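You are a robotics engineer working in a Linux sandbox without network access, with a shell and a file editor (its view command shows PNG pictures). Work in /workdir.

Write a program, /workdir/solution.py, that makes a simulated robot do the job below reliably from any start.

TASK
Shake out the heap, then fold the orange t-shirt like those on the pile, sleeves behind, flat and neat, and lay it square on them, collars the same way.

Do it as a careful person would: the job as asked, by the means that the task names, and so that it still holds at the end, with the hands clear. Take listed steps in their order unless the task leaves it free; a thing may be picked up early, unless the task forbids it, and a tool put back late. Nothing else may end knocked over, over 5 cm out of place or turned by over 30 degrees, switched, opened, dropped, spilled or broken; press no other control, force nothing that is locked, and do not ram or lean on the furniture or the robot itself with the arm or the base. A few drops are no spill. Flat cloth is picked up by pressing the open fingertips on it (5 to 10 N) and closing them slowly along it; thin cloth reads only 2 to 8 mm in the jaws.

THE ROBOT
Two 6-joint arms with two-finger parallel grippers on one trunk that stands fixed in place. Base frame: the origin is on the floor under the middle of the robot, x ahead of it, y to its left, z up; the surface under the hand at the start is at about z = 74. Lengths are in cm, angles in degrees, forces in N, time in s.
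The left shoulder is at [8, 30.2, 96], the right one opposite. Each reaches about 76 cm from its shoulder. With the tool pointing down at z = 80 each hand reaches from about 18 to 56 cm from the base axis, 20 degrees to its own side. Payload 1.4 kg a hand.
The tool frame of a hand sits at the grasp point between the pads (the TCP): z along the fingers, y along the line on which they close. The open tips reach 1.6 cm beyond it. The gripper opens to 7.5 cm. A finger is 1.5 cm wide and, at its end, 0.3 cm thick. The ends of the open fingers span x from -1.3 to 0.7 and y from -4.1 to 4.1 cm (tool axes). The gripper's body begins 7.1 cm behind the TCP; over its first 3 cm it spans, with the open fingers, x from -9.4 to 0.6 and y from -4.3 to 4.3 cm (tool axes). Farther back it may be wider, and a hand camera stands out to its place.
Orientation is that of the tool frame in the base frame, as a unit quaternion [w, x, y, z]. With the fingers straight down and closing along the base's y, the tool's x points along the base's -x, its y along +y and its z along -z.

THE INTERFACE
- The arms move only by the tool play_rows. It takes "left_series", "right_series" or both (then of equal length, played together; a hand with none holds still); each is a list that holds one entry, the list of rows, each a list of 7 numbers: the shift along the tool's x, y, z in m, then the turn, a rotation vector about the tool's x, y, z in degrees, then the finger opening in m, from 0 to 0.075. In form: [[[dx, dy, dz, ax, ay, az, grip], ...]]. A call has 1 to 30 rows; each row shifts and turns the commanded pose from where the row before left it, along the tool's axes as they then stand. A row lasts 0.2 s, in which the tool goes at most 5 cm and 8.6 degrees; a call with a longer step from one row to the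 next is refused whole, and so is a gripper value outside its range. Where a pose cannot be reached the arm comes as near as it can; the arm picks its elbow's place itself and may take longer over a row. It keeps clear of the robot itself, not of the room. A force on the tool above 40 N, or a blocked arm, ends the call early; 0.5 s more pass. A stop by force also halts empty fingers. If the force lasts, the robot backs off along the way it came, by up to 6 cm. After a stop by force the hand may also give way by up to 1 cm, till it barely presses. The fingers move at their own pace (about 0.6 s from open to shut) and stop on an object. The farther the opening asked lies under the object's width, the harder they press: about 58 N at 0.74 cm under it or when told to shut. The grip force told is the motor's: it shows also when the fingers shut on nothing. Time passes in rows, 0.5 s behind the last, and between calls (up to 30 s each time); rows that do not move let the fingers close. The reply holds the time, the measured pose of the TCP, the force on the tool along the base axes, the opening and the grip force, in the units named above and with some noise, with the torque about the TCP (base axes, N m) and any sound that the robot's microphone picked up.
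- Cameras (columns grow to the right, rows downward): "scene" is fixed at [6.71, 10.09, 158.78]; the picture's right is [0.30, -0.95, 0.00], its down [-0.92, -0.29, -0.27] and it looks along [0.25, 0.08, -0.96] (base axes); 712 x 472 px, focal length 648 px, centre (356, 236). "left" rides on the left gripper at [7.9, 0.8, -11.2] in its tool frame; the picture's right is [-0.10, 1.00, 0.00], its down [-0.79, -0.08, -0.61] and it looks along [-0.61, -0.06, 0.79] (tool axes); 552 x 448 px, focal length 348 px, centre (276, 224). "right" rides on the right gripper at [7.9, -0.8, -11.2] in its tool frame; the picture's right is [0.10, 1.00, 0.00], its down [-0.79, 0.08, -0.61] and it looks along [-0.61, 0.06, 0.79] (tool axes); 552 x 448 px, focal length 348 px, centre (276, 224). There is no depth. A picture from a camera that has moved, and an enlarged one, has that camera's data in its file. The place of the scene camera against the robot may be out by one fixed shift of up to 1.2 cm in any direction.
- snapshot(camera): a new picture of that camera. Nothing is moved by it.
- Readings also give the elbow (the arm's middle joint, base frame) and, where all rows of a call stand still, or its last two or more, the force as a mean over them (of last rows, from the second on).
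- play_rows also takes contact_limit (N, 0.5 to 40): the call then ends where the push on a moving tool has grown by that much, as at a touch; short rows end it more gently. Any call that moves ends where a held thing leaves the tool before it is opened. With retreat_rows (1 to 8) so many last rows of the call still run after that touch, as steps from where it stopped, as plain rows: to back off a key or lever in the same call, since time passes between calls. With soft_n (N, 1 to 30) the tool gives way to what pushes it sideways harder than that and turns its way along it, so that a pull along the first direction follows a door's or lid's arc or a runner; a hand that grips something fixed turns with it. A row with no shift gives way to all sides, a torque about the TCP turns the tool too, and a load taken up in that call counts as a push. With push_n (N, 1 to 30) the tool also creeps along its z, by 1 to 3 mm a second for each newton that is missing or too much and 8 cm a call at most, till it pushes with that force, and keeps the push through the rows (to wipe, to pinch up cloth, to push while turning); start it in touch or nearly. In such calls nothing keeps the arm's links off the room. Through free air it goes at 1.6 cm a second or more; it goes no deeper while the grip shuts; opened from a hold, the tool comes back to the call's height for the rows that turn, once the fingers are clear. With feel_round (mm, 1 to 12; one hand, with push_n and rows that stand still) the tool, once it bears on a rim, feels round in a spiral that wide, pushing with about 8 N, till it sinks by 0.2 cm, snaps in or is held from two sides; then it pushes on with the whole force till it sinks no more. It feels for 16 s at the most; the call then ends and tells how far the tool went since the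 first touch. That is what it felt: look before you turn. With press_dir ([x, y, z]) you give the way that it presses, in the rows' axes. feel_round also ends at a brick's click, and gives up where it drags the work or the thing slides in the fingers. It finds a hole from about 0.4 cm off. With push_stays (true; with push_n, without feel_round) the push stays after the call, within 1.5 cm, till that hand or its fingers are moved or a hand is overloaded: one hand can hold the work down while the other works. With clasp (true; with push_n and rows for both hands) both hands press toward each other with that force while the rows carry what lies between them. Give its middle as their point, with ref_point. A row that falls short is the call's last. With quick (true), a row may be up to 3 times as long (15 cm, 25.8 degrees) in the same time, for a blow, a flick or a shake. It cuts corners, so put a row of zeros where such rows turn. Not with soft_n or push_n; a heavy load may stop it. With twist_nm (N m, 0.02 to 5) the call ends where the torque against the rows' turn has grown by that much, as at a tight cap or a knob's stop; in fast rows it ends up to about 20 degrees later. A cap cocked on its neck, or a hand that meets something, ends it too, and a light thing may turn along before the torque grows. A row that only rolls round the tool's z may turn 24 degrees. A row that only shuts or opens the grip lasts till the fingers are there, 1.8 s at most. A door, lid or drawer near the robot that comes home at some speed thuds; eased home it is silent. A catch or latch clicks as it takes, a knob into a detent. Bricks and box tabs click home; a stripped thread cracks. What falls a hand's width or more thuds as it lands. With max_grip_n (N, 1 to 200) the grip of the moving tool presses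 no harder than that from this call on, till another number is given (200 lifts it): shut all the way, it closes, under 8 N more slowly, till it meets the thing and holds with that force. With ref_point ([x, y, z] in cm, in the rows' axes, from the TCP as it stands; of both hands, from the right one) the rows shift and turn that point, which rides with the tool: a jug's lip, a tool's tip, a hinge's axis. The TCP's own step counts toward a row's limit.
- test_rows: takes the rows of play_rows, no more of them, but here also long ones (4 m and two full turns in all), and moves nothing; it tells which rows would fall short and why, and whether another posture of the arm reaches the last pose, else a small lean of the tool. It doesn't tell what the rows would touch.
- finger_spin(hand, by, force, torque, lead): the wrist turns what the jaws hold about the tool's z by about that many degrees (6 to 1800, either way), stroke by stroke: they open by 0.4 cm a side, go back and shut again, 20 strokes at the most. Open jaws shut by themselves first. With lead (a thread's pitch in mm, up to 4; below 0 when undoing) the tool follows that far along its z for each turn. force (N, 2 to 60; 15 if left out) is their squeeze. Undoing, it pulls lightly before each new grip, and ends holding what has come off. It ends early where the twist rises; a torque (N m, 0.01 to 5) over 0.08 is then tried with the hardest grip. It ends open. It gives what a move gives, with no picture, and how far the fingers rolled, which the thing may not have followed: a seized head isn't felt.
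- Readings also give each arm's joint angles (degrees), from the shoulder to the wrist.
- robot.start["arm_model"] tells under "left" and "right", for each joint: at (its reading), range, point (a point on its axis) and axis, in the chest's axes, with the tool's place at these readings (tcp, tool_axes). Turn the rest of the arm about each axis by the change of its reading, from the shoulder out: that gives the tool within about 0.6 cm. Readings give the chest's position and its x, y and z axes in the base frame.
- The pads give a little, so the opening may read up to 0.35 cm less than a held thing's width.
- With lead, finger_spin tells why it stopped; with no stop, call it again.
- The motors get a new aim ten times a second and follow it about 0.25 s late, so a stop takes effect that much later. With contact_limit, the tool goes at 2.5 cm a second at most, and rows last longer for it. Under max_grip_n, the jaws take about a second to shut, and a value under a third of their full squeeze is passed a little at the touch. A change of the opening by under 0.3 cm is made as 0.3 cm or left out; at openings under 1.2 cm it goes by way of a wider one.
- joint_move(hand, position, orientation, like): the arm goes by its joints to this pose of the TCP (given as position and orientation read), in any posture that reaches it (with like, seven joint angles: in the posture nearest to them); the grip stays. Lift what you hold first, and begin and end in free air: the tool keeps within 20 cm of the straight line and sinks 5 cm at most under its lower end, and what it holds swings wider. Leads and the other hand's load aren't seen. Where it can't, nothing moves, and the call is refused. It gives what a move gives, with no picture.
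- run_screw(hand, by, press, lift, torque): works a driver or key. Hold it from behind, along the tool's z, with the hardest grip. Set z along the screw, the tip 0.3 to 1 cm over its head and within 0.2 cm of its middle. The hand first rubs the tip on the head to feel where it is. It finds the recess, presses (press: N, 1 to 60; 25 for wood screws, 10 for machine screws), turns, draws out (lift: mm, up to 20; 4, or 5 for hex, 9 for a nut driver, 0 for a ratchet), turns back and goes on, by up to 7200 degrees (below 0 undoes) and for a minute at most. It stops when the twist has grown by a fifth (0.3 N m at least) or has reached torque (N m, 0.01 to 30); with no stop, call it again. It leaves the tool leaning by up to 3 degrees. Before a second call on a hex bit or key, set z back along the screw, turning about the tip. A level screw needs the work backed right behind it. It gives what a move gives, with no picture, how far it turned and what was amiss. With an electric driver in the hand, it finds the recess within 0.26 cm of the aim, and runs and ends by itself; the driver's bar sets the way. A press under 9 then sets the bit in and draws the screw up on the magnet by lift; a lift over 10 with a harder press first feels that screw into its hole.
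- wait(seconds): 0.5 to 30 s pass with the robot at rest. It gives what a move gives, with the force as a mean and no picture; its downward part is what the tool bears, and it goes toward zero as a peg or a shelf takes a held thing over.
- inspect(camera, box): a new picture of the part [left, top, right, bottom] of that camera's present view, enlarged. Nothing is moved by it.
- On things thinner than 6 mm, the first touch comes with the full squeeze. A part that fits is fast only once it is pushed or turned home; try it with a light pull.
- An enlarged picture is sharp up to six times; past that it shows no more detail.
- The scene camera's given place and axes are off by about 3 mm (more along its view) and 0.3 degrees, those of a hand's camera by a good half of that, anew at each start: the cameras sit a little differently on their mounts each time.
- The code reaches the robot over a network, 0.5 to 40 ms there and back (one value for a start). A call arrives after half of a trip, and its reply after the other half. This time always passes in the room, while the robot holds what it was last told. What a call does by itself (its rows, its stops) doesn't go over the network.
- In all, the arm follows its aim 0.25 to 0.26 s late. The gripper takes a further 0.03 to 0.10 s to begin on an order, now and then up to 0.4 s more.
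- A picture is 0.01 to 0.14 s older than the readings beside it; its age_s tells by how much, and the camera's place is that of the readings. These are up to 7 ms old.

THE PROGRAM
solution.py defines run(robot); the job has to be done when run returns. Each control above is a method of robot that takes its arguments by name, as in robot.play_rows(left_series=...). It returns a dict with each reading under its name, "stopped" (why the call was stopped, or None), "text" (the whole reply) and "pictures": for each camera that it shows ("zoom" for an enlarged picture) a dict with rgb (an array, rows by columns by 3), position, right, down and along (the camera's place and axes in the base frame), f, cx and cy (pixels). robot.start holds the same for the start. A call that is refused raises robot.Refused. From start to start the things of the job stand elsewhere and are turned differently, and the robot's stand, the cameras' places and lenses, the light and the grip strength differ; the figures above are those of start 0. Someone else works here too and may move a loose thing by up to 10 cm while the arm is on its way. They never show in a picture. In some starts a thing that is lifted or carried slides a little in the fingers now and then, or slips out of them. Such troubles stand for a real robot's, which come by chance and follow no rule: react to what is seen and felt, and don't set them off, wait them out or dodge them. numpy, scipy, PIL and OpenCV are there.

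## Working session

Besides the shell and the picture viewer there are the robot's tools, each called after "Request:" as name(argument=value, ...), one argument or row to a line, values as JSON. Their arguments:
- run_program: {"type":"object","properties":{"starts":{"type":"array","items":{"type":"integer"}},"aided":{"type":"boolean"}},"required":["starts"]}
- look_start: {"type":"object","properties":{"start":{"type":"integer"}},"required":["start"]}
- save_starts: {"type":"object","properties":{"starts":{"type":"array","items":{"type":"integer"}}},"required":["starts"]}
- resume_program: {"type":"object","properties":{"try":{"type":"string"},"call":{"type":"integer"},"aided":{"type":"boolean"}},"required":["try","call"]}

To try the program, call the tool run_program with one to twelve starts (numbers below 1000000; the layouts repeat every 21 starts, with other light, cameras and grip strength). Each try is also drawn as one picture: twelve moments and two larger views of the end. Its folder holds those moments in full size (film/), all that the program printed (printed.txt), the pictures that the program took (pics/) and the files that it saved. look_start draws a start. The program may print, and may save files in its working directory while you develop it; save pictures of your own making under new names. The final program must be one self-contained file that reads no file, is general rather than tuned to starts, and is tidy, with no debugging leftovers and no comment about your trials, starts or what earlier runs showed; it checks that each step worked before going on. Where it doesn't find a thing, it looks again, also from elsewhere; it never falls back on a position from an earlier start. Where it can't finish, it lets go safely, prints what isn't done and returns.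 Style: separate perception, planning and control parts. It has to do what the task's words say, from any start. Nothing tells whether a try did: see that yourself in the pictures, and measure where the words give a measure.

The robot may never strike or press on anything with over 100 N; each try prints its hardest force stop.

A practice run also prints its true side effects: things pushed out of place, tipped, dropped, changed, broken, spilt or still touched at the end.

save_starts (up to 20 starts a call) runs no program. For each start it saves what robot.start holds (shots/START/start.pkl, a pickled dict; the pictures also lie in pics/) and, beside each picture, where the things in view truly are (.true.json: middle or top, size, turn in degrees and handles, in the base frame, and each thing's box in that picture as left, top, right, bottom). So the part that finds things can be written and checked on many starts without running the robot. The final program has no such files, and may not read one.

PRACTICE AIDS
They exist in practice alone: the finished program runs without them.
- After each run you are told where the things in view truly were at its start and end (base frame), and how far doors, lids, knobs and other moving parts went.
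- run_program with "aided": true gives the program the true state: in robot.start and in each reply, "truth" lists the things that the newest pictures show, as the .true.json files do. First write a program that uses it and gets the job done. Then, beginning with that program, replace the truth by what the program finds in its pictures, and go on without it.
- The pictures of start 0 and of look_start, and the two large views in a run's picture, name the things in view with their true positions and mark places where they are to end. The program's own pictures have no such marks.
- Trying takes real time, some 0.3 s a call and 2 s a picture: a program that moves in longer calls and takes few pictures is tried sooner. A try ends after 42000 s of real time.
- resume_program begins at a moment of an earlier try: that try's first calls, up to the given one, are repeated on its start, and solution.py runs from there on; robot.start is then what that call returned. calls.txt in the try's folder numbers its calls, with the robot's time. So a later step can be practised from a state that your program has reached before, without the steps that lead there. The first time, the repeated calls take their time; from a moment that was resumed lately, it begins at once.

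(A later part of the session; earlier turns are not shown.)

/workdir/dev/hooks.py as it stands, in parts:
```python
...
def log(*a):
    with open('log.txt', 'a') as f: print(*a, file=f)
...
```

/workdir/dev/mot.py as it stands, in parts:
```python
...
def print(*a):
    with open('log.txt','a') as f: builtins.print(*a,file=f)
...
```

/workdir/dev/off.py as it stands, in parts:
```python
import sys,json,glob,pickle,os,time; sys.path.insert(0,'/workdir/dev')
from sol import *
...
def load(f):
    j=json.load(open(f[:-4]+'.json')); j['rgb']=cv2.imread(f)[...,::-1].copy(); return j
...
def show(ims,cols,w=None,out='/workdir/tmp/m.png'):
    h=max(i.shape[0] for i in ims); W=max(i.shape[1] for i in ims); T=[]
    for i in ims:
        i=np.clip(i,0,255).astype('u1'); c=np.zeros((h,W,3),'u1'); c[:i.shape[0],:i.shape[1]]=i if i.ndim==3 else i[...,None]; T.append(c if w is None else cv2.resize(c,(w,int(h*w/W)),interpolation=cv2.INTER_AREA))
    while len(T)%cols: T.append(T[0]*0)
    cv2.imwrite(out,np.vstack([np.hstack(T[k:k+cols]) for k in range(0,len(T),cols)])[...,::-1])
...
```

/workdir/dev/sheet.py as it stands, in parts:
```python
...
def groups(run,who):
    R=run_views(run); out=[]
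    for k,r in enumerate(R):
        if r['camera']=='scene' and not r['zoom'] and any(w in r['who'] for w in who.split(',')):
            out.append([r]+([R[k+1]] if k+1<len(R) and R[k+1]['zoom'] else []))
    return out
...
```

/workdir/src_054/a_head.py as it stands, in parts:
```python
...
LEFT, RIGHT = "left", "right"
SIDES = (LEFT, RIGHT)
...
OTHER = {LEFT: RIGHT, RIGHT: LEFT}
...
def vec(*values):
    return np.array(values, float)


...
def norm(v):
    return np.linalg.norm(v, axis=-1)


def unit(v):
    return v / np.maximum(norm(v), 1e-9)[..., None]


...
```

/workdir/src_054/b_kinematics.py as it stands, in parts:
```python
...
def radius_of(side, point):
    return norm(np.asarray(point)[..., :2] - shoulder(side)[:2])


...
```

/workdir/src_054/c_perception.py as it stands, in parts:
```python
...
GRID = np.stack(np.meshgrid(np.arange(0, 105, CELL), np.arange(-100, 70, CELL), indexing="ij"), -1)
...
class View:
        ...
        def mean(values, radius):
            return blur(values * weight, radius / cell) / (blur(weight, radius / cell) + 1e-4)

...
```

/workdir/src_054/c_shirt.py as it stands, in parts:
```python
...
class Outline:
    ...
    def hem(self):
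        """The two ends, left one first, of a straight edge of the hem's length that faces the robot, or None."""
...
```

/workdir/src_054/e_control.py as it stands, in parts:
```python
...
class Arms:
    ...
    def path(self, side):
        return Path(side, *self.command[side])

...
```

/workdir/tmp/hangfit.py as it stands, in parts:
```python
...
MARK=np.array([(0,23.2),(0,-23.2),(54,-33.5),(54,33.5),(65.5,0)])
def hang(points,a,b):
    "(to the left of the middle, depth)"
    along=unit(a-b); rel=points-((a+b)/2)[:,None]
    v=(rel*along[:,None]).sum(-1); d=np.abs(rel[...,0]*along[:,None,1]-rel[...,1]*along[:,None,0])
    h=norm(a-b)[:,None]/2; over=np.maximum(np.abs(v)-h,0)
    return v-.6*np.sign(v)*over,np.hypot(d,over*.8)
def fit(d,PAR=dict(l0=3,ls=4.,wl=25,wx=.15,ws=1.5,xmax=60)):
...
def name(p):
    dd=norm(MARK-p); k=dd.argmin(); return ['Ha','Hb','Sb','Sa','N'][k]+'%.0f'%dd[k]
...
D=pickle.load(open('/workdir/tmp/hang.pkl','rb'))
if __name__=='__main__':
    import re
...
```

```bash
cd /workdir; cat > tmp/hangpol.py <<'EOF'
import sys; sys.path.insert(0,'/workdir/tmp')
from hangfit import *
import re,collections
def cls(s):
    m=re.fullmatch(r'([HSN])([ab]?)(\d+),([HSN])([ab]?)(\d+)',s)
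    if not m: return '?'
    k1,s1,d1,k2,s2,d2=m.groups()
    if k1==k2=='S': return 'SS'
    if {k1,k2}=={'S','H'}: return ('diag' if s1!=s2 else 'side')+(' HL' if k1=='H' else ' HR')
    return k1+k2
for d in D:
    f=d['f']=fit(d); a,b=f['a'],f['b']; upper=min(a[0],b[0])>36 and a[1]*b[1]<0 and min(abs(a[1]),abs(b[1]))>12
    c=cls(d['s'])
    if c=='SS' or upper or d['hem']:
        tm=d['marks'][:2,:2]; tm=tm[np.argsort(-tm[:,1])]
        pm=f['marks'][:2]; pm=pm[np.argsort(-pm[:,1])]
        print(d['run'][9:],d['call'],d['s'],'| fit',name(a),name(b),'upper' if upper else '-----','m%.0f x%.0f'%(f['mis'],f['x0']),'model err',norm(pm-tm),'hem()',None if d['hem'] is None else norm(np.array(d['hem'])-tm))
EOF
python3 tmp/hangpol.py
```

```text
76 54 Hb2,Sb11 | fit Sa12 Sb8 upper m78 x90 model err [ 5.7 53.7] hem() None
76 83 Sb7,Sa2 | fit Sa8 Sb8 upper m84 x82 model err [2.9 6.5] hem() [5.3 2.2]
76 122 Sb3,Sa3 | fit Sa4 Sb4 upper m45 x83 model err [3.5 4.4] hem() [3.2 2.1]
77 67 Sa1,Sb1 | fit Sa4 Sb4 upper m53 x83 model err [2.7 3.9] hem() [2.3 5. ]
78 65 Sb3,Sa2 | fit Sa4 Sb0 upper m71 x85 model err [3.5 1.3] hem() [2.  1.6]
79 48 Sb2,Sa8 | fit Sa8 Sb8 upper m61 x81 model err [4.5 1.4] hem() [1.5 0.9]
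79 150 Sa1,Sb1 | fit Sa0 Sb8 upper m43 x83 model err [2.8 1.1] hem() [2.7 0.8]
81 44 Sb1,Sa1 | fit Ha8 N8 ----- m67 x89 model err [19.5 14.9] hem() None
81 144 Sa1,Sb6 | fit Sa4 Sb12 upper m31 x82 model err [2.  1.8] hem() [1.3 3.2]
82 52 Sa2,Sb1 | fit Sa0 Sb0 upper m11 x88 model err [1.8 1.2] hem() [1.7 0.8]
83 45 Sb2,Sa6 | fit Sa4 Sb4 upper m64 x84 model err [2.2 4.7] hem() [1.3 3.3]
83 162 Sb3,Sa2 | fit Sa8 Sb15 upper m64 x79 model err [4.1 3.8] hem() [2.7 1.7]
84 49 Sb3,Sa6 | fit Sa0 Sb4 upper m77 x86 model err [3.5 2.4] hem() [1.  4.4]
84 115 Sa2,Sb7 | fit Sa12 Sb15 upper m44 x81 model err [1.7 2.1] hem() [0.4 0.8]
85 55 Sb2,Sa1 | fit Sa4 Sb4 upper m112 x84 model err [4.3 4.6] hem() [3.  1.3]
85 125 Sa0,Sb4 | fit Sa4 Sb8 upper m85 x82 model err [3.8 3.8] hem() [1.8 3.1]
86 47 Sb3,Sa1 | fit Sa0 Sb5 upper m54 x88 model err [4.9 3.5] hem() [3.2 2.8]
86 140 Sa1,Sb2 | fit Sa0 Sb8 upper m58 x83 model err [2.1 1.7] hem() [4.3 1. ]
87 46 Sa2,Sb2 | fit Sa0 Sb0 upper m65 x87 model err [3.7 2.6] hem() [1.4 2.2]
88 56 Sb2,Sa8 | fit Sa4 Sb4 upper m89 x83 model err [2.6 6. ] hem() [2.5 3.1]
88 111 Sa5,Sb2 | fit Sa8 Sb8 upper m63 x80 model err [5.2 4.1] hem() [3.3 1.9]
88 167 Sa2,Sb1 | fit Sa4 Sb4 upper m28 x85 model err [0.8 3. ] hem() [1.1 3.5]
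89 53 Sb1,Sa2 | fit Sa4 Sb8 upper m43 x83 model err [2.5 0.7] hem() [0.7 1. ]
89 122 Sa7,Sb3 | fit Sa8 Sb8 upper m87 x80 model err [6.7 5.9] hem() [1.6 2.6]
89 165 Sa0,Sb1 | fit Sa0 Sb8 upper m27 x84 model err [1.3 1.8] hem() [0.8 1.2]
90 54 Sa3,Sb4 | fit Ha12 Sb15 ----- m120 x77 model err [33.6 19.9] hem() [1.5 2.7]
91 55 Sb1,Sa1 | fit Sa4 Sb4 upper m45 x83 model err [1.  1.4] hem() [1.  0.5]
92 48 Sb1,Sa1 | fit Sa0 Sb8 upper m31 x85 model err [0.9 1.4] hem() [0.4 0.6]
92 178 Sb2,Sa2 | fit Sa4 Sb4 upper m44 x84 model err [1.2 0.4] hem() [0.7 1.3]
93 50 Sa2,Sb2 | fit Sa12 Sb12 upper m53 x78 model err [3.1 3.2] hem() [1.3 2.7]
94 64 Sa2,Sb0 | fit Sa8 Sb8 upper m62 x86 model err [1.7 3.5] hem() [3.8 0.6]
95 61 Sb3,Sa1 | fit Sa8 Sb4 upper m30 x82 model err [4.  5.1] hem() None
95 127 Sa1,Sb3 | fit Sa8 Sb8 upper m17 x83 model err [1.7 3.9] hem() None
97 80 Sb1,Sa3 | fit Sa0 Sb8 upper m17 x86 model err [2.3 1.1] hem() [1.6 0.2]
97 143 Sa6,Sb3 | fit Sa8 Sb8 upper m28 x83 model err [1.8 3.4] hem() [0.7 1.8]
98 80 Sb1,Sa3 | fit Sa4 Sb15 upper m43 x79 model err [2.  3.3] hem() [1.3 3. ]
99 46 Sb1,Sa4 | fit Ha20 Sb5 ----- m39 x86 model err [3.2 1. ] hem() None
99 85 Sa4,Sb1 | fit Sa12 Sb12 upper m91 x82 model err [2.8 8. ] hem() [1.  7.4]
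99 128 Sa1,Sb4 | fit Ha12 Sb12 ----- m94 x80 model err [35.2 13.2] hem() None
100 63 Sa2,Sb3 | fit Sa4 Sb4 upper m93 x84 model err [3.7 5. ] hem() [1.6 2.6]
101 48 Sb1,Sa1 | fit N4 Ha23 ----- m115 x83 model err [61.  50.7] hem() None
101 76 Ha1,Sa1 | fit Ha8 Sa5 ----- m85 x92 model err [ 3.9 18.2] hem() [ 2. 51.]
101 430 Sa1,Sb2 | fit Sa4 Sb4 upper m12 x86 model err [1.3 0.2] hem() [0.9 0.6]
102 47 Sb1,Sa1 | fit Ha4 N8 ----- m34 x87 model err [26.8  9.4] hem() None
102 105 Sa8,Sb4 | fit Sa8 Sb15 upper m67 x80 model err [4.5 4.1] hem() [1.8 3.3]
102 232 Sa10,Sb5 | fit Ha16 Sb15 ----- m72 x75 model err [30.6 21. ] hem() [0.4 0.3]
102 387 Sb9,Sa2 | fit Sa15 Hb12 ----- m93 x78 model err [12.3 36.8] hem() None
102 565 Sb5,Sa1 | fit Sa4 Sb4 upper m71 x85 model err [6.5 6.1] hem() None
103 97 Sb9,Sa3 | fit Sa24 Hb8 ----- m77 x79 model err [19.5 34.5] hem() None
103 161 Sa9,Sb1 | fit Sa12 Sb21 ----- m58 x76 model err [2.2 2.5] hem() [0.5 1.1]
104 49 Sb1,Sa5 | fit Sa0 Sb12 upper m39 x84 model err [2.3 0.4] hem() [1.3 0.8]
104 349 Sb4,Sa1 | fit Sa4 Sb0 upper m71 x84 model err [4.8 3.2] hem() [1.2 1.9]
105 39 Sb2,Sa2 | fit Ha20 Sb9 ----- m35 x82 model err [5.7 2.3] hem() None
105 91 Sb7,Sa12 | fit Sa24 Sb17 ----- m39 x80 model err [1.5 0.7] hem() [1.8 0.6]
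105 272 Sb2,Sa3 | fit Sa17 Sb8 upper m44 x82 model err [4.5 1.1] hem() [6.8 0.5]
105 312 Sb3,Sa1 | fit Sa4 Sb8 upper m41 x82 model err [0.5 0.1] hem() [2.2 0.6]
105 430 Sa2,Sb4 | fit Sa28 N12 ----- m28 x92 model err [29.  27.6] hem() None
106 48 Sb3,Sa5 | fit Sa0 Sb0 upper m50 x84 model err [3.8 4.1] hem() [1.8 2.8]
106 175 Hb2,N8 | fit Ha16 N8 ----- m84 x77 model err [30.1 39. ] hem() [ 4.5 56.6]
106 340 Sb2,Sa2 | fit Sa0 Sb0 upper m22 x86 model err [2.7 0.8] hem() [1.3 1.3]
106 483 Sa2,Sb2 | fit Sa8 Sb21 ----- m71 x84 model err [2.2 6.7] hem() None
107 51 Sb5,Sa7 | fit Sa8 Sb8 upper m42 x81 model err [4.4 2.4] hem() [3.5 1.3]
107 165 Sa2,Sb8 | fit Ha20 N15 ----- m26 x86 model err [32.7 33.6] hem() None
107 402 Sb7,Sa1 | fit Sa8 Sb4 upper m75 x80 model err [9.6 9. ] hem() None
107 463 Sa3,Sb1 | fit Sa4 Sb4 upper m45 x83 model err [3.  4.5] hem() [2.3 3. ]
108 53 Sa8,Sb7 | fit Sa8 Sb8 upper m95 x83 model err [7.5 3. ] hem() None
108 98 Sb2,Sa1 | fit Sa4 Sb4 upper m82 x85 model err [5.  2.9] hem() [4.3 0.5]
108 356 Sb4,Sa1 | fit Sa0 Sb0 upper m45 x86 model err [1.2 1.6] hem() [0.7 2.5]
108 410 Sa2,Sb4 | fit Ha8 Sb12 ----- m52 x82 model err [42.8 23.6] hem() None
108 538 Sb2,Sa2 | fit Sa4 Sb4 upper m55 x85 model err [1.9 1.8] hem() [1.  1.7]
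109 40 Sb4,Sa2 | fit Sa9 Hb12 ----- m36 x84 model err [4.2 7. ] hem() None
109 94 Sa2,Sb5 | fit Sa0 Sb12 upper m37 x82 model err [1.9 2.9] hem() [1.2 2. ]
110 94 Sb6,Hb1 | fit Sa17 Ha12 ----- m27 x82 model err [2.6 7.7] hem() [53.5  4.2]
110 307 Sa1,Sb5 | fit Sa0 Sb12 upper m46 x82 model err [6.4 0.8] hem() [4.9 1.2]
110 420 Sa4,Sb3 | fit Sa4 Sb4 upper m12 x82 model err [2.6 1.8] hem() None
110 478 Sa1,Sb5 | fit Sa8 Sb24 ----- m28 x81 model err [2.  1.2] hem() [0.9 0.9]
110 532 Sa1,Sb6 | fit Ha12 Sb17 ----- m48 x86 model err [37.6 20.5] hem() None
111 85 Sb1,Sa2 | fit Sa0 Sb4 upper m44 x86 model err [1.6 0.4] hem() [0.7 1.3]
111 314 Sa3,Sb7 | fit Sa8 Sb8 upper m20 x83 model err [1.4 2.8] hem() [0.8 2.1]
112 48 Sb2,Sa6 | fit Sa8 Sb8 upper m36 x81 model err [2.2 1.3] hem() [1.6 0.6]
112 391 Sa15,Sb3 | fit Sa28 N15 ----- m66 x86 model err [15.7 22.2] hem() None
```

```bash
cd /workdir; cat > tmp/adddepth.py <<'EOF'
import pickle,re,numpy as np
D=pickle.load(open('/workdir/tmp/hang.pkl','rb'))
for d in D:
    L=open(f"/workdir/runs/{d['run']}/log.txt").read().split('\n'); zs=[]; landed=[]
    for l in L:
        m=re.match(r'#(\d+) ',l)
        if m and int(m.group(1))>=d['call']: break
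        if l.strip().startswith('taut'): landed=[]; shifted=0
        if l.strip().startswith('landed'): landed.append(float(l.split()[1]))
    span=np.linalg.norm(d['cmd']['left']-d['cmd']['right']); A=np.interp(span,(45,60,70,75),(66,58,51,46)); A0=A; first=True
    for x in landed:
        if first and not -7<x<13: A=np.clip(A-x+2,24,66); first=False
        else: A=A0; first=True
    d['A']=A
pickle.dump(D,open('/workdir/tmp/hang.pkl','wb'))
EOF
python3 tmp/adddepth.py; cat > tmp/x0.py <<'EOF'
import sys; sys.path.insert(0,'/workdir/tmp')
from hangfit import *
import re
R=[]
for d in D:
    m=re.fullmatch(r'([HS][ab]|N)(\d+),([HS][ab]|N)(\d+)',d['s'])
    if not m or int(m[2])>4 or int(m[4])>4: continue
    idx={'Ha':0,'Hb':1,'Sb':2,'Sa':3,'N':4}; a,b=MARK[idx[m[1]]][None],MARK[idx[m[3]]][None]
    v,dep=hang(MARK,a,b); k=dep[0].argmax()
    if d['marks'][k,2]>76: continue
    span=norm(d['tips'][LEFT]-d['tips'][RIGHT]); mid=(d['tips'][LEFT][1]+d['tips'][RIGHT][1])/2
    R.append((m[1][0]+m[3][0]+('x' if m[1][-1]!=m[3][-1] else '='),d['A'],d['marks'][k,0]+dep[0,k],span,norm(a-b)[0],d['marks'][k,1]-mid-v[0,k]))
for c in sorted({r[0] for r in R}):
    X=np.array([r[1:] for r in R if r[0]==c]); print(c,len(X),'A',X[:,0].mean().round(1),'x0-A',np.percentile(X[:,1]-X[:,0],[10,50,90]),'x0',np.percentile(X[:,1],[10,50,90]),'L-span',np.percentile(X[:,3]-X[:,2],[10,50,90]),'dv',np.percentile(X[:,4],[10,50,90]))
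EOF
python3 tmp/x0.py
```

```text
HNx 59 A 50.5 x0-A [26.9 34.9 41.4] x0 [79.4 86.  89.8] L-span [-0.3  5.6  7.9] dv [-1.9  2.3  5.3]
HS= 8 A 62.9 x0-A [31.7 35.6 37.6] x0 [ 95.2  98.3 100.3] L-span [3.  4.6 7.7] dv [2.7 3.7 7.8]
HSx 35 A 48.4 x0-A [27.5 32.9 38.9] x0 [78.6 81.6 85.1] L-span [ 4.7  9.2 15.5] dv [-1.3  4.3  8.9]
SH= 5 A 62.5 x0-A [32.8 35.7 37.2] x0 [95.9 98.  99.4] L-span [1.4 5.2 6.8] dv [-11.5  -7.3  -3.6]
SHx 9 A 48.4 x0-A [27.5 32.3 34.5] x0 [74.7 78.4 88.1] L-span [ 2.1  5.4 16.6] dv [-9.5 -4.9  1.3]
SSx 46 A 52.6 x0-A [31.2 34.5 51.7] x0 [86.8 89.8 94.4] L-span [ 0.5  3.5 11.3] dv [-5.4 -0.9 17.6]
```

```bash
cd /workdir; cat > tmp/drape.py <<'EOF'
import sys; sys.path.insert(0,'/workdir/dev')
from off import *
import re,collections
P=dict(l0=3,wl=.5,x0=31,wx=.6,ws=1.0,near=9,free=3.0,wh=0.)
HALF_SHIRT = np.array([(0, 0), (0, 23.2), (40, 23.2), (40.5, 26), (54, 33.5), (61.5, 22), (67, 8), (65.5, 0)], float)
SHIRT = np.vstack([HALF_SHIRT, HALF_SHIRT[-2::-1] * (1, -1)])
HEM_END, SLEEVE_TIP = HALF_SHIRT[[1, 4]]
def shirt_rim(step):
    return np.vstack([np.linspace(a, b, max(1, round(norm(b - a) / step)), endpoint=False) for a, b in zip(SHIRT, SHIRT[1:])])
def draped(points, left, right):
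    along, offsets = unit(left - right), points - (left + right) / 2
    across, depth = (offsets * along).sum(-1), offsets[..., 1] * along[..., 0] - offsets[..., 0] * along[..., 1]
    beyond = np.maximum(np.abs(across) - norm(left - right) / 2, 0)
    return np.stack([-np.hypot(depth, 0.8 * beyond), across - 0.6 * np.sign(across) * beyond], -1), depth > 0
class Drape:
    def __init__(self, votes, top, span):
        behind = np.cumsum(votes[::-1], 0)[::-1]
        holds = shirt_rim(4)
        left, right = holds[np.array(np.nonzero((holds[:, 1:] >= 0) & (np.abs(norm(holds[:, None] - holds) - span - 5) < 9)))]
        rim = np.round(draped(shirt_rim(0.7), left[:, None], right[:, None])[0]).astype(int)
        fronts = np.zeros((len(left), 101), int)
        np.minimum.at(fronts, (np.arange(len(left))[:, None], rim[..., 1] + 50), rim[..., 0])
        shifts = np.stack(np.mgrid[-14:13, -6:7:2], -1).reshape(-1, 2)
        x, y = np.round(top - GRID[0, 0] + shifts).astype(int).T[..., None]
        seen = behind[np.clip(x + fronts[:, None], 0, len(behind) - 1), np.clip(y + np.arange(-50, 51), 0, behind.shape[1] - 1)].sum(-1)
        score = seen - P['wl'] * (norm(left - right)[:, None] - span - P['l0']) ** 2 - shifts ** 2 @ (P['wx'], P['ws'])
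        tips=np.array([HEM_END,SLEEVE_TIP,HEM_END*(1,-1),SLEEVE_TIP*(1,-1),(66,0),(67,8),(67,-8)])
        score=score-P['wh']*(norm(left[:,None]-tips).min(1)+norm(right[:,None]-tips).min(1))[:,None]
        best, shift = np.unravel_index(score.argmax(), score.shape)
        self.held, self.top = {LEFT: left[best], RIGHT: right[best]}, top + shifts[shift]
        upper=(np.minimum(left[:,0],right[:,0])>36)&(left[:,1]*right[:,1]<0)
        self.upper_gap=score.max()-score[upper].max(initial=-1e3)
    def spot(self, points):
        return self.top + draped(points, *self.held.values())[0]
    def front_up(self,points): return ~draped(points, *self.held.values())[1]
    def clear(self,point):
        rim=shirt_rim(1); other=self.spot(rim[self.front_up(rim)!=self.front_up(point)])
        if len(other)<3: return 99
        return -cv2.pointPolygonTest(cv2.convexHull(np.float32(other)),tuple(map(float,self.spot(point))),True)
def make(d):
    c,w=np.float32(d['c']),np.float32(d['w']); vote=(c-w)/(c+w+.1); vote[60:]=0; vote[:18]=0
    return Drape(vote,vec(d['A']+P['x0'],(d['tips'][LEFT][1]+d['tips'][RIGHT][1])/2),norm(d['tips'][LEFT]-d['tips'][RIGHT]))
MARK=np.array([(0,23.2),(0,-23.2),(54,-33.5),(54,33.5),(65.5,0)]); NM=['Ha','Hb','Sb','Sa','N']
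def name(p):
    dd=norm(MARK-p); k=dd.argmin(); return NM[k]+'%.0f'%dd[k]
def options(dr):
    out=[]
    for side in SIDES:
        kept=dr.held[OTHER[side]]
        for sign in (1,-1):
            tip=SLEEVE_TIP*(1,sign); spot=dr.spot(tip)
            if spot[0]>56 or dr.clear(tip)<P['free'] or norm(kept-tip)<20: continue
            cost=min(norm(kept-SLEEVE_TIP*(1,-sign)),15+.2*norm(kept-HEM_END*(1,-sign)),19+.2*norm(kept-HEM_END*(1,sign)))
            out.append((cost+.15*max(0,radius_of(side,spot)-54),side,sign,spot))
    return sorted(out,key=lambda o:o[0])
def refine(d,dr,sign):
    tip=SLEEVE_TIP*(1,sign); spot=dr.spot(tip); direction=unit(spot-dr.spot(tip-vec(1.0,5*sign)))
    rim=d['rim']; ok=norm(rim-spot)<P['near']
    if not ok.any(): return None,False
    reach=np.where(ok,rim@direction,-1e3); front=reach>reach.max()-.4; p=rim[front][norm(rim[front]-np.median(rim[front],0)).argmin()]
    return p,d['bt'][norm(rim-p)<3].mean()>.8
D=[d for d in pickle.load(open('/workdir/tmp/hang.pkl','rb')) if d['rim'] is not None]
def cls(s):
    m=re.fullmatch(r'([HSN])([ab]?)(\d+),([HSN])([ab]?)(\d+)',s)
    if not m: return '?'
    k1,s1,d1,k2,s2,d2=m.groups(); far='~' if max(int(d1) if k1=='H' else 0,int(d2) if k2=='H' else 0)>5 else ''
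    if k1==k2=='S': return 'SS'
    if {k1,k2}=={'S','H'}: return ('diag' if s1!=s2 else 'side')+far
    return k1+k2+far
def judge(d):
    dr=d['dr']=make(d); d['pick']=None
    if d['hem'] and dr.upper_gap<P.get('ug',40): return 'hem ok' if cls(d['s'])=='SS' else 'hem BAD'
    o=options(dr)
    if not o: return 'upper' if dr.upper_gap==0 else 'fallback'
    _,side,sign,spot=o[0]; p,seen=refine(d,dr,sign); d['pick']=(side,spot,p)
    if not seen: p=spot
    dist=norm(d['marks'][:,:2]-p); k=2+dist[2:4].argmin(); kept=d['s'].split(',')[side==LEFT]
    tag='' if seen else ' unseen'
    if dist[k]>(9 if seen else 12): return 'MISS'+tag
    if dist[:2].min()<5: return 'OVERLAP'+tag
    return ('SS' if kept[0]=='S' and kept[:2]!=NM[k] else 'SAME' if kept[0]=='S' else 'NECK' if kept[0]=='N' else 'diag' if kept[1]!=NM[k][1] else 'side')+tag
def draw(d):
    dr=d['dr']; im=d['im'].copy(); px=lambda p:(int(round((58-p[1])*3)),int(round((80-p[0])*3)))
    for p in dr.spot(shirt_rim(1.4)): cv2.circle(im,px(p),0,(0,255,255),-1)
    for k,q in enumerate(d['marks']): cv2.circle(im,px(q),3,[(0,0,255),(0,160,255),(0,160,0),(0,255,0),(255,255,255)][k],-1)
    if d['pick']:
        side,spot,p=d['pick']; cv2.drawMarker(im,px(spot if p is None else p),(255,0,255),cv2.MARKER_CROSS,12,2)
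    cv2.putText(im,d['run'].split('start')[1]+' #%d %s'%(d['call'],d['s']),(2,12),0,.42,(255,255,255),1)
    cv2.putText(im,'%s,%s %s %s'%(name(dr.held[LEFT]),name(dr.held[RIGHT]),d['pick'][0][0] if d['pick'] else '',d['res']),(2,192),0,.45,(255,255,0),1); return im
def table():
    T=collections.defaultdict(collections.Counter)
    for d in D: d['res']=judge(d); T[cls(d['s'])][d['res']]+=1
    for c in sorted(T): print('  ',c,dict(T[c].most_common()))
if __name__=='__main__':
    for a in sys.argv[3:]: k,v=a.split('='); P[k]=float(v)
    table(); L=[d for d in D if re.fullmatch(sys.argv[1],cls(d['s'])) and re.fullmatch(sys.argv[2],d['res'])]; print(len(L)); show([draw(d) for d in L[::1+len(L)//43]],7)
EOF
rm -f tmp/m.png; time python3 tmp/drape.py 'diag|side|HN|SS' '(MISS|OVER|fallback|upper|hem BAD|SAME|NECK).*'
```

```text
   HH~ {'fallback': 1, 'MISS': 1}
   HN {'diag': 24, 'fallback': 21, 'MISS': 21, 'diag unseen': 4, 'side': 4, 'NECK': 2, 'side unseen': 1}
   HN~ {'fallback': 18, 'MISS': 8, 'diag': 3, 'NECK': 2, 'diag unseen': 1, 'side': 1, 'MISS unseen': 1}
   NH {'NECK': 1}
   NH~ {'fallback': 1}
   SN {'MISS': 1}
   SS {'hem ok': 56, 'upper': 12, 'fallback': 8, 'MISS': 1}
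   diag {'SS': 45, 'fallback': 11, 'MISS unseen': 3, 'SS unseen': 2, 'MISS': 2, 'diag': 1, 'side': 1}
   diag~ {'SS': 25, 'fallback': 17, 'MISS': 4, 'upper': 1, 'MISS unseen': 1}
   side {'SS': 14, 'upper': 2, 'hem BAD': 1, 'MISS': 1}
   side~ {'SS': 9, 'fallback': 1, 'diag': 1, 'MISS': 1}
85
real	0m20.104s
user	0m17.280s
sys	0m3.012s
```

View /workdir/tmp/m.png

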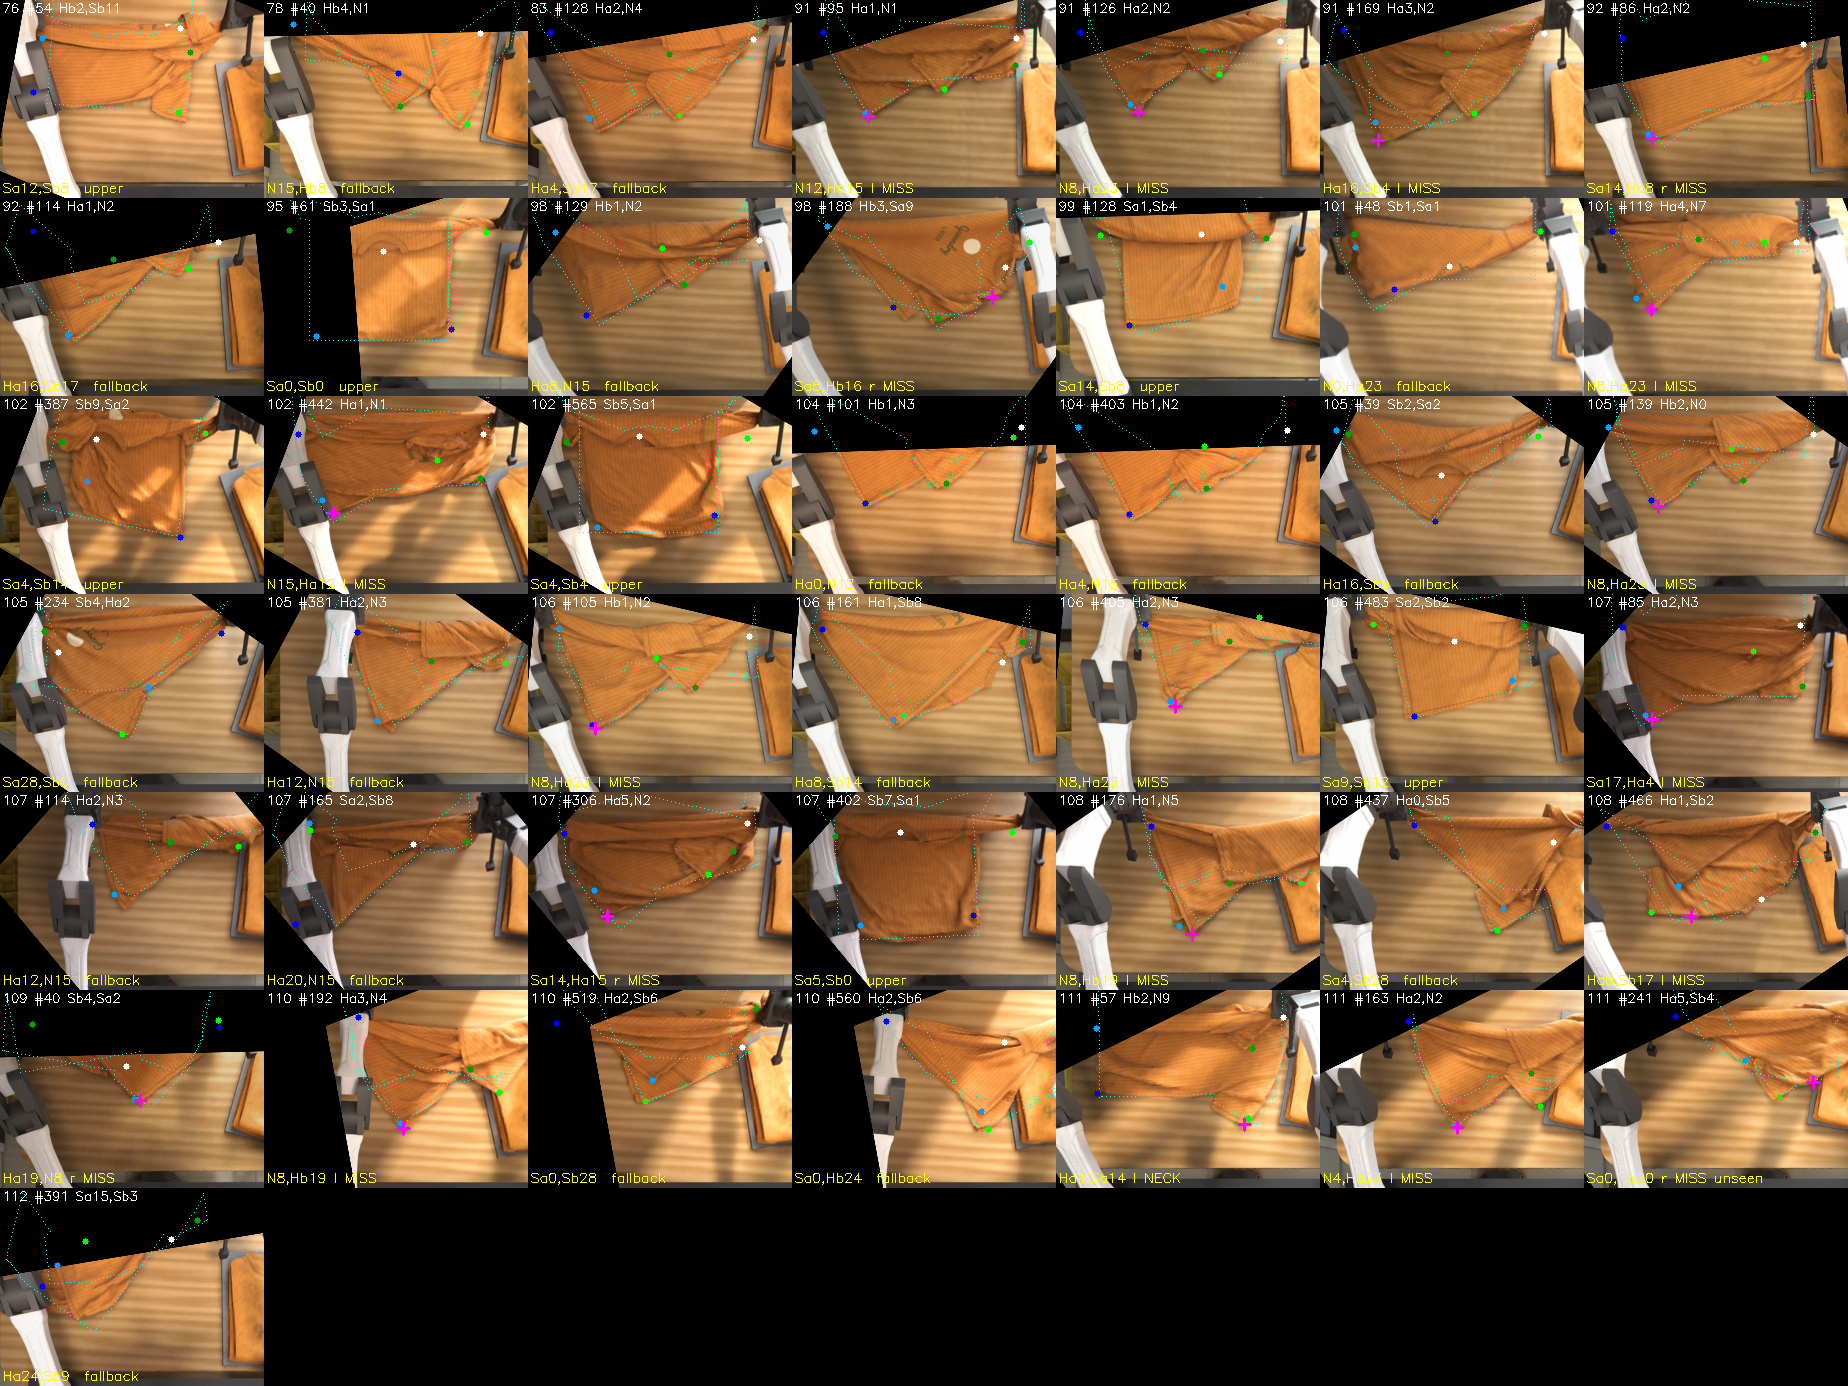

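```bash
cd /workdir; cat > tmp/drape2.py <<'EOF'
import sys; sys.path.insert(0,'/workdir/tmp')
import drape
from drape import *
for d in D:
    first=False; turn=False
    for l in open(f"/workdir/runs/{d['run']}/log.txt"):
        m=re.match(r'#(\d+) ',l)
        if m and int(m.group(1))>=d['call']: break
        if 'whip<shake' in l: first=True
        if 'take_lowest' in l and ('press_and' in l or 'let_go' in l) or 'take_tips<take_lowest' in l: first=False
        if 'take_tips<spread' in l or 'pinch<take_tips' in l and 0: turn=True
    d['first']=first
def rel(d):
    c=cls(d['s'])
    return d['first'] or c in('diag','side','SS')
drape.D[:]=[d for d in D if rel(d)]
if __name__=='__main__':
    for a in sys.argv[3:]: k,v=a.split('='); P[k]=float(v)
    table(); L=[d for d in D if re.fullmatch(sys.argv[1],cls(d['s'])) and re.fullmatch(sys.argv[2],d['res'])]; print(len(L)); L and show([draw(d) for d in L[::1+len(L)//50]],7)
EOF
grep -m3 -n "hover" runs/054_start104/log.txt; sed -n 60,110p runs/054_start104/log.txt | cut -c1-150
```

```text
11:#9 [travel<hover<pinch] 23s t=13.0 | r [36.   9.7 78.8] e[-0.4  0.2  1.2] 1d F[-1  1  3] g4.49
13:   hover r [36.4  9.4] c87 yaw -13 lean 0 shift [-1.5  2.5]
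20:#16 [travel<hover<pinch] 160s t=28.3 | l [37.5 -4.4 78.4] e[-0.3  0.   0.8] 1d F[0 0 0] g4.49
#48 [carry<lay_away<take_lowest] 125s t=84.7 | l [66.7 48.3 82.3] e[-1.2 -0.5 -1.3] 4d F[-11  -5  -2] g0.29 | r [ 66.6 -16.6  82.9] e[-1.4  0.4 -0.8] 
#49 see scene T [[40.0, -12.6, 74.2], [34.2, 30.7, 74.1], [67.3, 48.0, 80.1], [65.2, -17.4, 77.7]] neck [64.7, 15.7, 74.6] open 0.55 top 84.0 P78 [47.
   landed 1.5
   hem (array([33. , 31.2]), array([ 40.5, -12. ])) 0.39
#50 [let_go<take_lowest<find_hem] 43s t=86.2 | l [63.9 47.2 91.2] e[ 0.5 -0.2  0.4] 0d F[7 2 2] g2.99 | r [ 65.6 -17.1  91. ] e[0.8 0.6 0.1] 2d F[6 2 
#51 [travel<hover<pinch] 9s t=88.4 | l [35.  30.2 78.2] e[-0.2  0.   0.6] 1d F[0 0 2] g4.49 | r [42.1 -9.9 78.3] e[-0.1  0.3  0.7] 1d F[0 0 1] g4.47
#52 see left T [[40.0, -12.6, 74.2], [34.2, 30.7, 74.1], [64.9, 48.8, 74.1], [67.2, -16.6, 74.1]] neck [64.7, 15.8, 74.6] open 0.56 top 78.5 P76 [47.2
   hover l [35.2 30.1] c100 yaw 5 lean 0 shift [-0.3 -0.1]
#53 see right
   hover r [ 42.2 -10.2] c100 yaw 14 lean 0 shift [1.9 0.5]
#54 [press_and_close<pinch<take_hem] 112s t=92.1 | l [35.  29.8 75.8] e[ 1.2 -0.4  1.2] 2d F[ 0  0 10] g0.61 | r [ 39.3 -10.3  75.7] e[0.7 1.4 2.2] 4d
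#55 [carry<hang<find_hem] 85s t=95.1 | l [ 30.1  34.6 135.5] e[-0.3  0.1 -1.2] 3d F[-1 -2 -3] g0.23 | r [ 30.7  -3.2 134.9] e[ 0.1  0.3 -1.8] 4d F[ 2 
#56 [carry<tauten<hang] 30s t=96.5 | l [ 30.3  36.6 136.1] e[-0.1  0.1 -0.6] 2d F[ 1 -2 -4] g0.23 | r [ 30.2  -4.  136.1] e[-0.3  0.7 -0.5] 3d F[2 0 2
#57 [carry<tauten<hang] 29s t=97.6 | l [ 30.3  37.5 136.4] e[-0.2 -0.8 -0.3] 2d F[ 2 -4 -5] g0.23 | r [ 31.1  -5.8 135.9] e[ 0.5  1.1 -0.8] 1d F[-1  3
#58 [carry<tauten<hang] 21s t=98.5 | l [ 30.2  38.5 136.7] e[-0.2 -1.6  0. ] 4d F[ 2 -5 -5] g0.23 | r [ 30.6  -6.6 135.6] e[ 0.1  2.1 -1.1] 3d F[1 6 5
   taut 48.18 44.5
#59 [carry<fling<spread] 53s t=100.9 | l [ 56.3  37.3 143.8] e[ 0.3 -0.7 -0.9] 3d F[ 0 -2  0] g0.23 | r [ 56.7  -5.  142.4] e[ 0.5  1.2 -2.1] 3d F[-5 
#60 [whip<fling<spread] 88s t=104.2 | l [40.8 37.4 95.9] e[ 0.8 -0.6 -0.1] 1d F[ 1 -1 -1] g0.23 | r [40.3 -5.1 96.1] e[0.5 0.9 0.1] 4d F[ 0  3 -1] g0.
#61 [carry<fling<spread] 69s t=106.5 | l [24.1 36.9 77.7] e[ 0.1 -0.8  0.4] 2d F[ 0 -2  2] g0.23 | r [24.3 -5.2 77.9] e[0.3 0.6 0.6] 2d F[1 2 2] g0.29
#62 [let_go<fling<spread] 31s t=107.8 | l [25.1 37.7 84.2] e[ 1.1 -0.  -0.4] 2d F[ 0  0 -2] g3.02 | r [24.4 -5.1 84.2] e[ 0.4  0.6 -0.4] 2d F[ 0 -1  0
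#63 [travel<park<survey] 2s t=110.0 | l [ 18.4  53.4 100. ] e[0.1 0.4 0.1] 2d F[-2 -4 -2] g4.52 | r [ 18.3 -53.4  99. ] e[ 0.1 -0.4 -1. ] 2d F[ 0  0 -
#64 see scene T [[24.5, -5.0, 74.2], [21.0, 36.5, 74.2], [77.4, 44.0, 74.1], [80.3, -5.9, 76.1]] neck [88.8, 19.3, 74.2] open 0.9 top 77.3 P78 [47.7, 
#65 [travel<look_at<survey] 4s t=113.0 | l [ 47.4  28.1 109.2] e[-0.5 -0.   0.2] 3d F[-6  0 -4] g0.0
#66 see left
   aligned left [-0.5  1.2 -2. ] [-0.2  0.2]
#67 [travel<look_at<survey] 4s t=116.7 | r [ 44.2  -3.5 109.1] e[-0.7  0.   0.1] 2d F[-4 -4 -4] g0.0
#68 see right T [[24.5, -5.0, 74.2], [21.0, 36.5, 74.2], [77.4, 44.0, 74.1], [80.3, -5.9, 76.1]] neck [88.8, 19.3, 74.2] open 0.9 top 77.3 P78 [47.7, 
   aligned right [ 1.   0.8 -0.6] [0.2 1.5]
   body (22.5,16.0,2.4) 45.97 45.21 [1.3 1.2 1.  0.9 1.  0.9 0.8 0.7 0.5 0.7 0.5 0.2 0. ] [-22.2 -22.5 -22.7 -22.8 -22.7 -22.8 -22.9 -23.  -22.9 -23.1
   dot 0.06 [59.2 11.4 74.4]
   dot 0.05 [59.7 25.9 74.4]
   dot 0.08 [72.7 21.9 74.4]
#69 [travel<look_down<find_print] 3s t=119.1 | l [64.1 19.2 82.3] e[-1.2  0.9 -0.1] 3d F[-9  3  0] g7.51
#70 see left
   dot 0.16 [65.2 20.9 74.4]
   spread (23.3,16.1,2.4) 45.97 None
#71 [travel<park<pinch] 4s t=122.3 | r [ 17.8 -53.2  99.6] e[-0.4 -0.3 -0.4] 2d F[ 2 -3  1] g4.52
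#72 [travel<hover<pinch] 3s t=124.6 | l [25.9 -3.7 78.6] e[-0.1 -0.   1. ] 1d F[0 0 1] g4.49
#73 see left T [[24.5, -5.0, 74.2], [21.0, 36.5, 74.2], [77.4, 44.0, 74.1], [80.3, -5.9, 76.1]] neck [88.8, 19.3, 74.2] open 0.9 top 77.3 P76 [47.2, -
   hover l [26.  -3.7] c37 yaw -54 lean 0 shift [1.  0.8]
#74 [press_and_close<pinch<take_tips] 124s t=128.4 | l [25.6 -3.9 76.1] e[ 1.6 -1.1  2.6] 4d F[ 0  1 10] g0.41
#75 [carry<shake<take_tail] 95s t=131.0 | l [ 35.8   6.  144.9] e[-0.2  0.  -1.1] 3d F[-3  0 -4] g0.38
#76 [whip<shake<take_tail] 56s t=132.5 | l [ 36.2   5.7 144.3] e[ 0.2 -0.3 -1.7] 4d F[-3  1 -5] g0.38
#77 [carry<take_tail<find_hem] 123s t=135.6 | l [ 44.2  46.6 103.2] e[ 0.9 -0.5 -0.8] 2d F[-4 -3 -6] g0.38
#78 see scene T [[45.3, 46.5, 102.1], [33.2, 17.5, 78.5], [39.6, 15.0, 74.1], [44.0, 5.5, 75.4]] neck [38.6, -4.0, 74.2] open 0.23 top 104.0 P78 [47.7
   tail [31.8 -5.5]
#79 [travel<hover<pinch] 117s t=138.6 | r [32.5 -3.9 78.2] e[-0.5 -0.1  0.6] 1d F[1 0 2] g4.52
#80 see right T [[44.9, 46.6, 102.3], [33.2, 17.4, 78.4], [39.6, 15.0, 74.1], [44.1, 5.6, 75.4]] neck [38.6, -4.0, 74.2] open 0.23 top 104.2 P76 [47.2
   hover r [33.1 -3.7] c53 yaw -31 lean 0 shift [0.2 0.5]
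#81 [press_and_close<pinch<take_tips] 168s t=142.2 | r [32.6 -3.8 75.7] e[1.3 2.2 2. ] 6d F[-1  0  9] g0.64
#82 [carry<hang<find_hem] 129s t=145.3 | l [ 30.3  43.9 135.7] e[-0.1  0.1 -1. ] 3d F[ 0 -2 -5] g0.38 | r [ 30.4 -12.1 135.3] e[-0.1  0.4 -1.3] 3d F[2
```

```bash
cd /workdir; for a in "wh=0" "wh=1.5" "wh=3" "wh=3 wx=.2" "wh=3 wx=.2 wl=.2 l0=5" "wh=5 wx=.2 x0=33 ws=.4" ; do echo "== $a"; python3 tmp/drape2.py x x $a; done
```

```text
== wh=0
   HN {'diag': 20, 'MISS': 6, 'fallback': 3, 'diag unseen': 3}
   HN~ {'fallback': 6, 'MISS': 2, 'NECK': 1, 'diag': 1, 'MISS unseen': 1}
   NH~ {'fallback': 1}
   SS {'hem ok': 56, 'upper': 12, 'fallback': 8, 'MISS': 1}
   diag {'SS': 45, 'fallback': 11, 'MISS unseen': 3, 'SS unseen': 2, 'MISS': 2, 'diag': 1, 'side': 1}
   diag~ {'SS': 13, 'fallback': 9, 'MISS': 3}
   side {'SS': 14, 'upper': 2, 'hem BAD': 1, 'MISS': 1}
   side~ {'fallback': 1}
0
== wh=1.5
   HN {'diag': 24, 'fallback': 3, 'diag unseen': 3, 'MISS': 2}
   HN~ {'fallback': 6, 'MISS': 2, 'NECK': 1, 'diag': 1, 'MISS unseen': 1}
   NH~ {'MISS': 1}
   SS {'hem ok': 56, 'upper': 12, 'fallback': 8, 'MISS': 1}
   diag {'SS': 48, 'fallback': 8, 'MISS unseen': 3, 'SS unseen': 2, 'MISS': 2, 'diag': 1, 'OVERLAP': 1}
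   diag~ {'SS': 13, 'fallback': 9, 'MISS': 3}
   side {'SS': 15, 'upper': 2, 'MISS': 1}
   side~ {'fallback': 1}
0
== wh=3
   HN {'diag': 26, 'diag unseen': 3, 'fallback': 2, 'MISS unseen': 1}
   HN~ {'fallback': 6, 'MISS': 2, 'NECK': 1, 'diag': 1, 'MISS unseen': 1}
   NH~ {'MISS': 1}
   SS {'hem ok': 56, 'upper': 12, 'fallback': 7, 'MISS': 2}
   diag {'SS': 48, 'fallback': 7, 'SS unseen': 3, 'MISS unseen': 3, 'OVERLAP': 2, 'diag': 1, 'MISS': 1}
   diag~ {'SS': 12, 'fallback': 10, 'MISS': 2, 'MISS unseen': 1}
   side {'SS': 15, 'upper': 2, 'diag': 1}
   side~ {'MISS': 1}
0
== wh=3 wx=.2
   HN {'diag': 26, 'diag unseen': 3, 'fallback': 2, 'MISS unseen': 1}
   HN~ {'fallback': 6, 'MISS': 4, 'MISS unseen': 1}
   NH~ {'MISS': 1}
   SS {'hem ok': 56, 'upper': 11, 'fallback': 7, 'MISS': 3}
   diag {'SS': 49, 'fallback': 5, 'MISS unseen': 3, 'SS unseen': 2, 'side': 2, 'OVERLAP': 2, 'diag': 1, 'MISS': 1}
   diag~ {'SS': 12, 'fallback': 9, 'MISS': 3, 'MISS unseen': 1}
   side {'SS': 15, 'upper': 2, 'diag': 1}
   side~ {'fallback': 1}
0
== wh=3 wx=.2 wl=.2 l0=5
   HN {'diag': 25, 'fallback': 3, 'diag unseen': 3, 'MISS unseen': 1}
   HN~ {'MISS': 5, 'fallback': 5, 'MISS unseen': 1}
   NH~ {'MISS': 1}
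   SS {'hem ok': 56, 'upper': 10, 'fallback': 7, 'MISS': 4}
   diag {'SS': 50, 'OVERLAP': 4, 'fallback': 2, 'MISS': 2, 'SS unseen': 2, 'side': 2, 'MISS unseen': 2, 'diag': 1}
   diag~ {'SS': 12, 'fallback': 9, 'MISS': 3, 'MISS unseen': 1}
   side {'SS': 15, 'upper': 2, 'diag': 1}
   side~ {'fallback': 1}
0
== wh=5 wx=.2 x0=33 ws=.4
   HN {'diag': 27, 'diag unseen': 3, 'fallback': 2}
   HN~ {'fallback': 5, 'MISS': 2, 'MISS unseen': 2, 'NECK': 1, 'diag': 1}
   NH~ {'side': 1}
   SS {'hem ok': 56, 'upper': 11, 'fallback': 8, 'MISS': 2}
   diag {'SS': 47, 'MISS unseen': 3, 'SS unseen': 3, 'OVERLAP': 3, 'upper': 3, 'MISS': 2, 'fallback': 2, 'diag': 1, 'side': 1}
   diag~ {'SS': 13, 'fallback': 7, 'MISS': 2, 'OVERLAP': 1, 'diag unseen': 1, 'MISS unseen': 1}
   side {'SS': 15, 'upper': 2, 'MISS': 1}
   side~ {'upper': 1}
0
```

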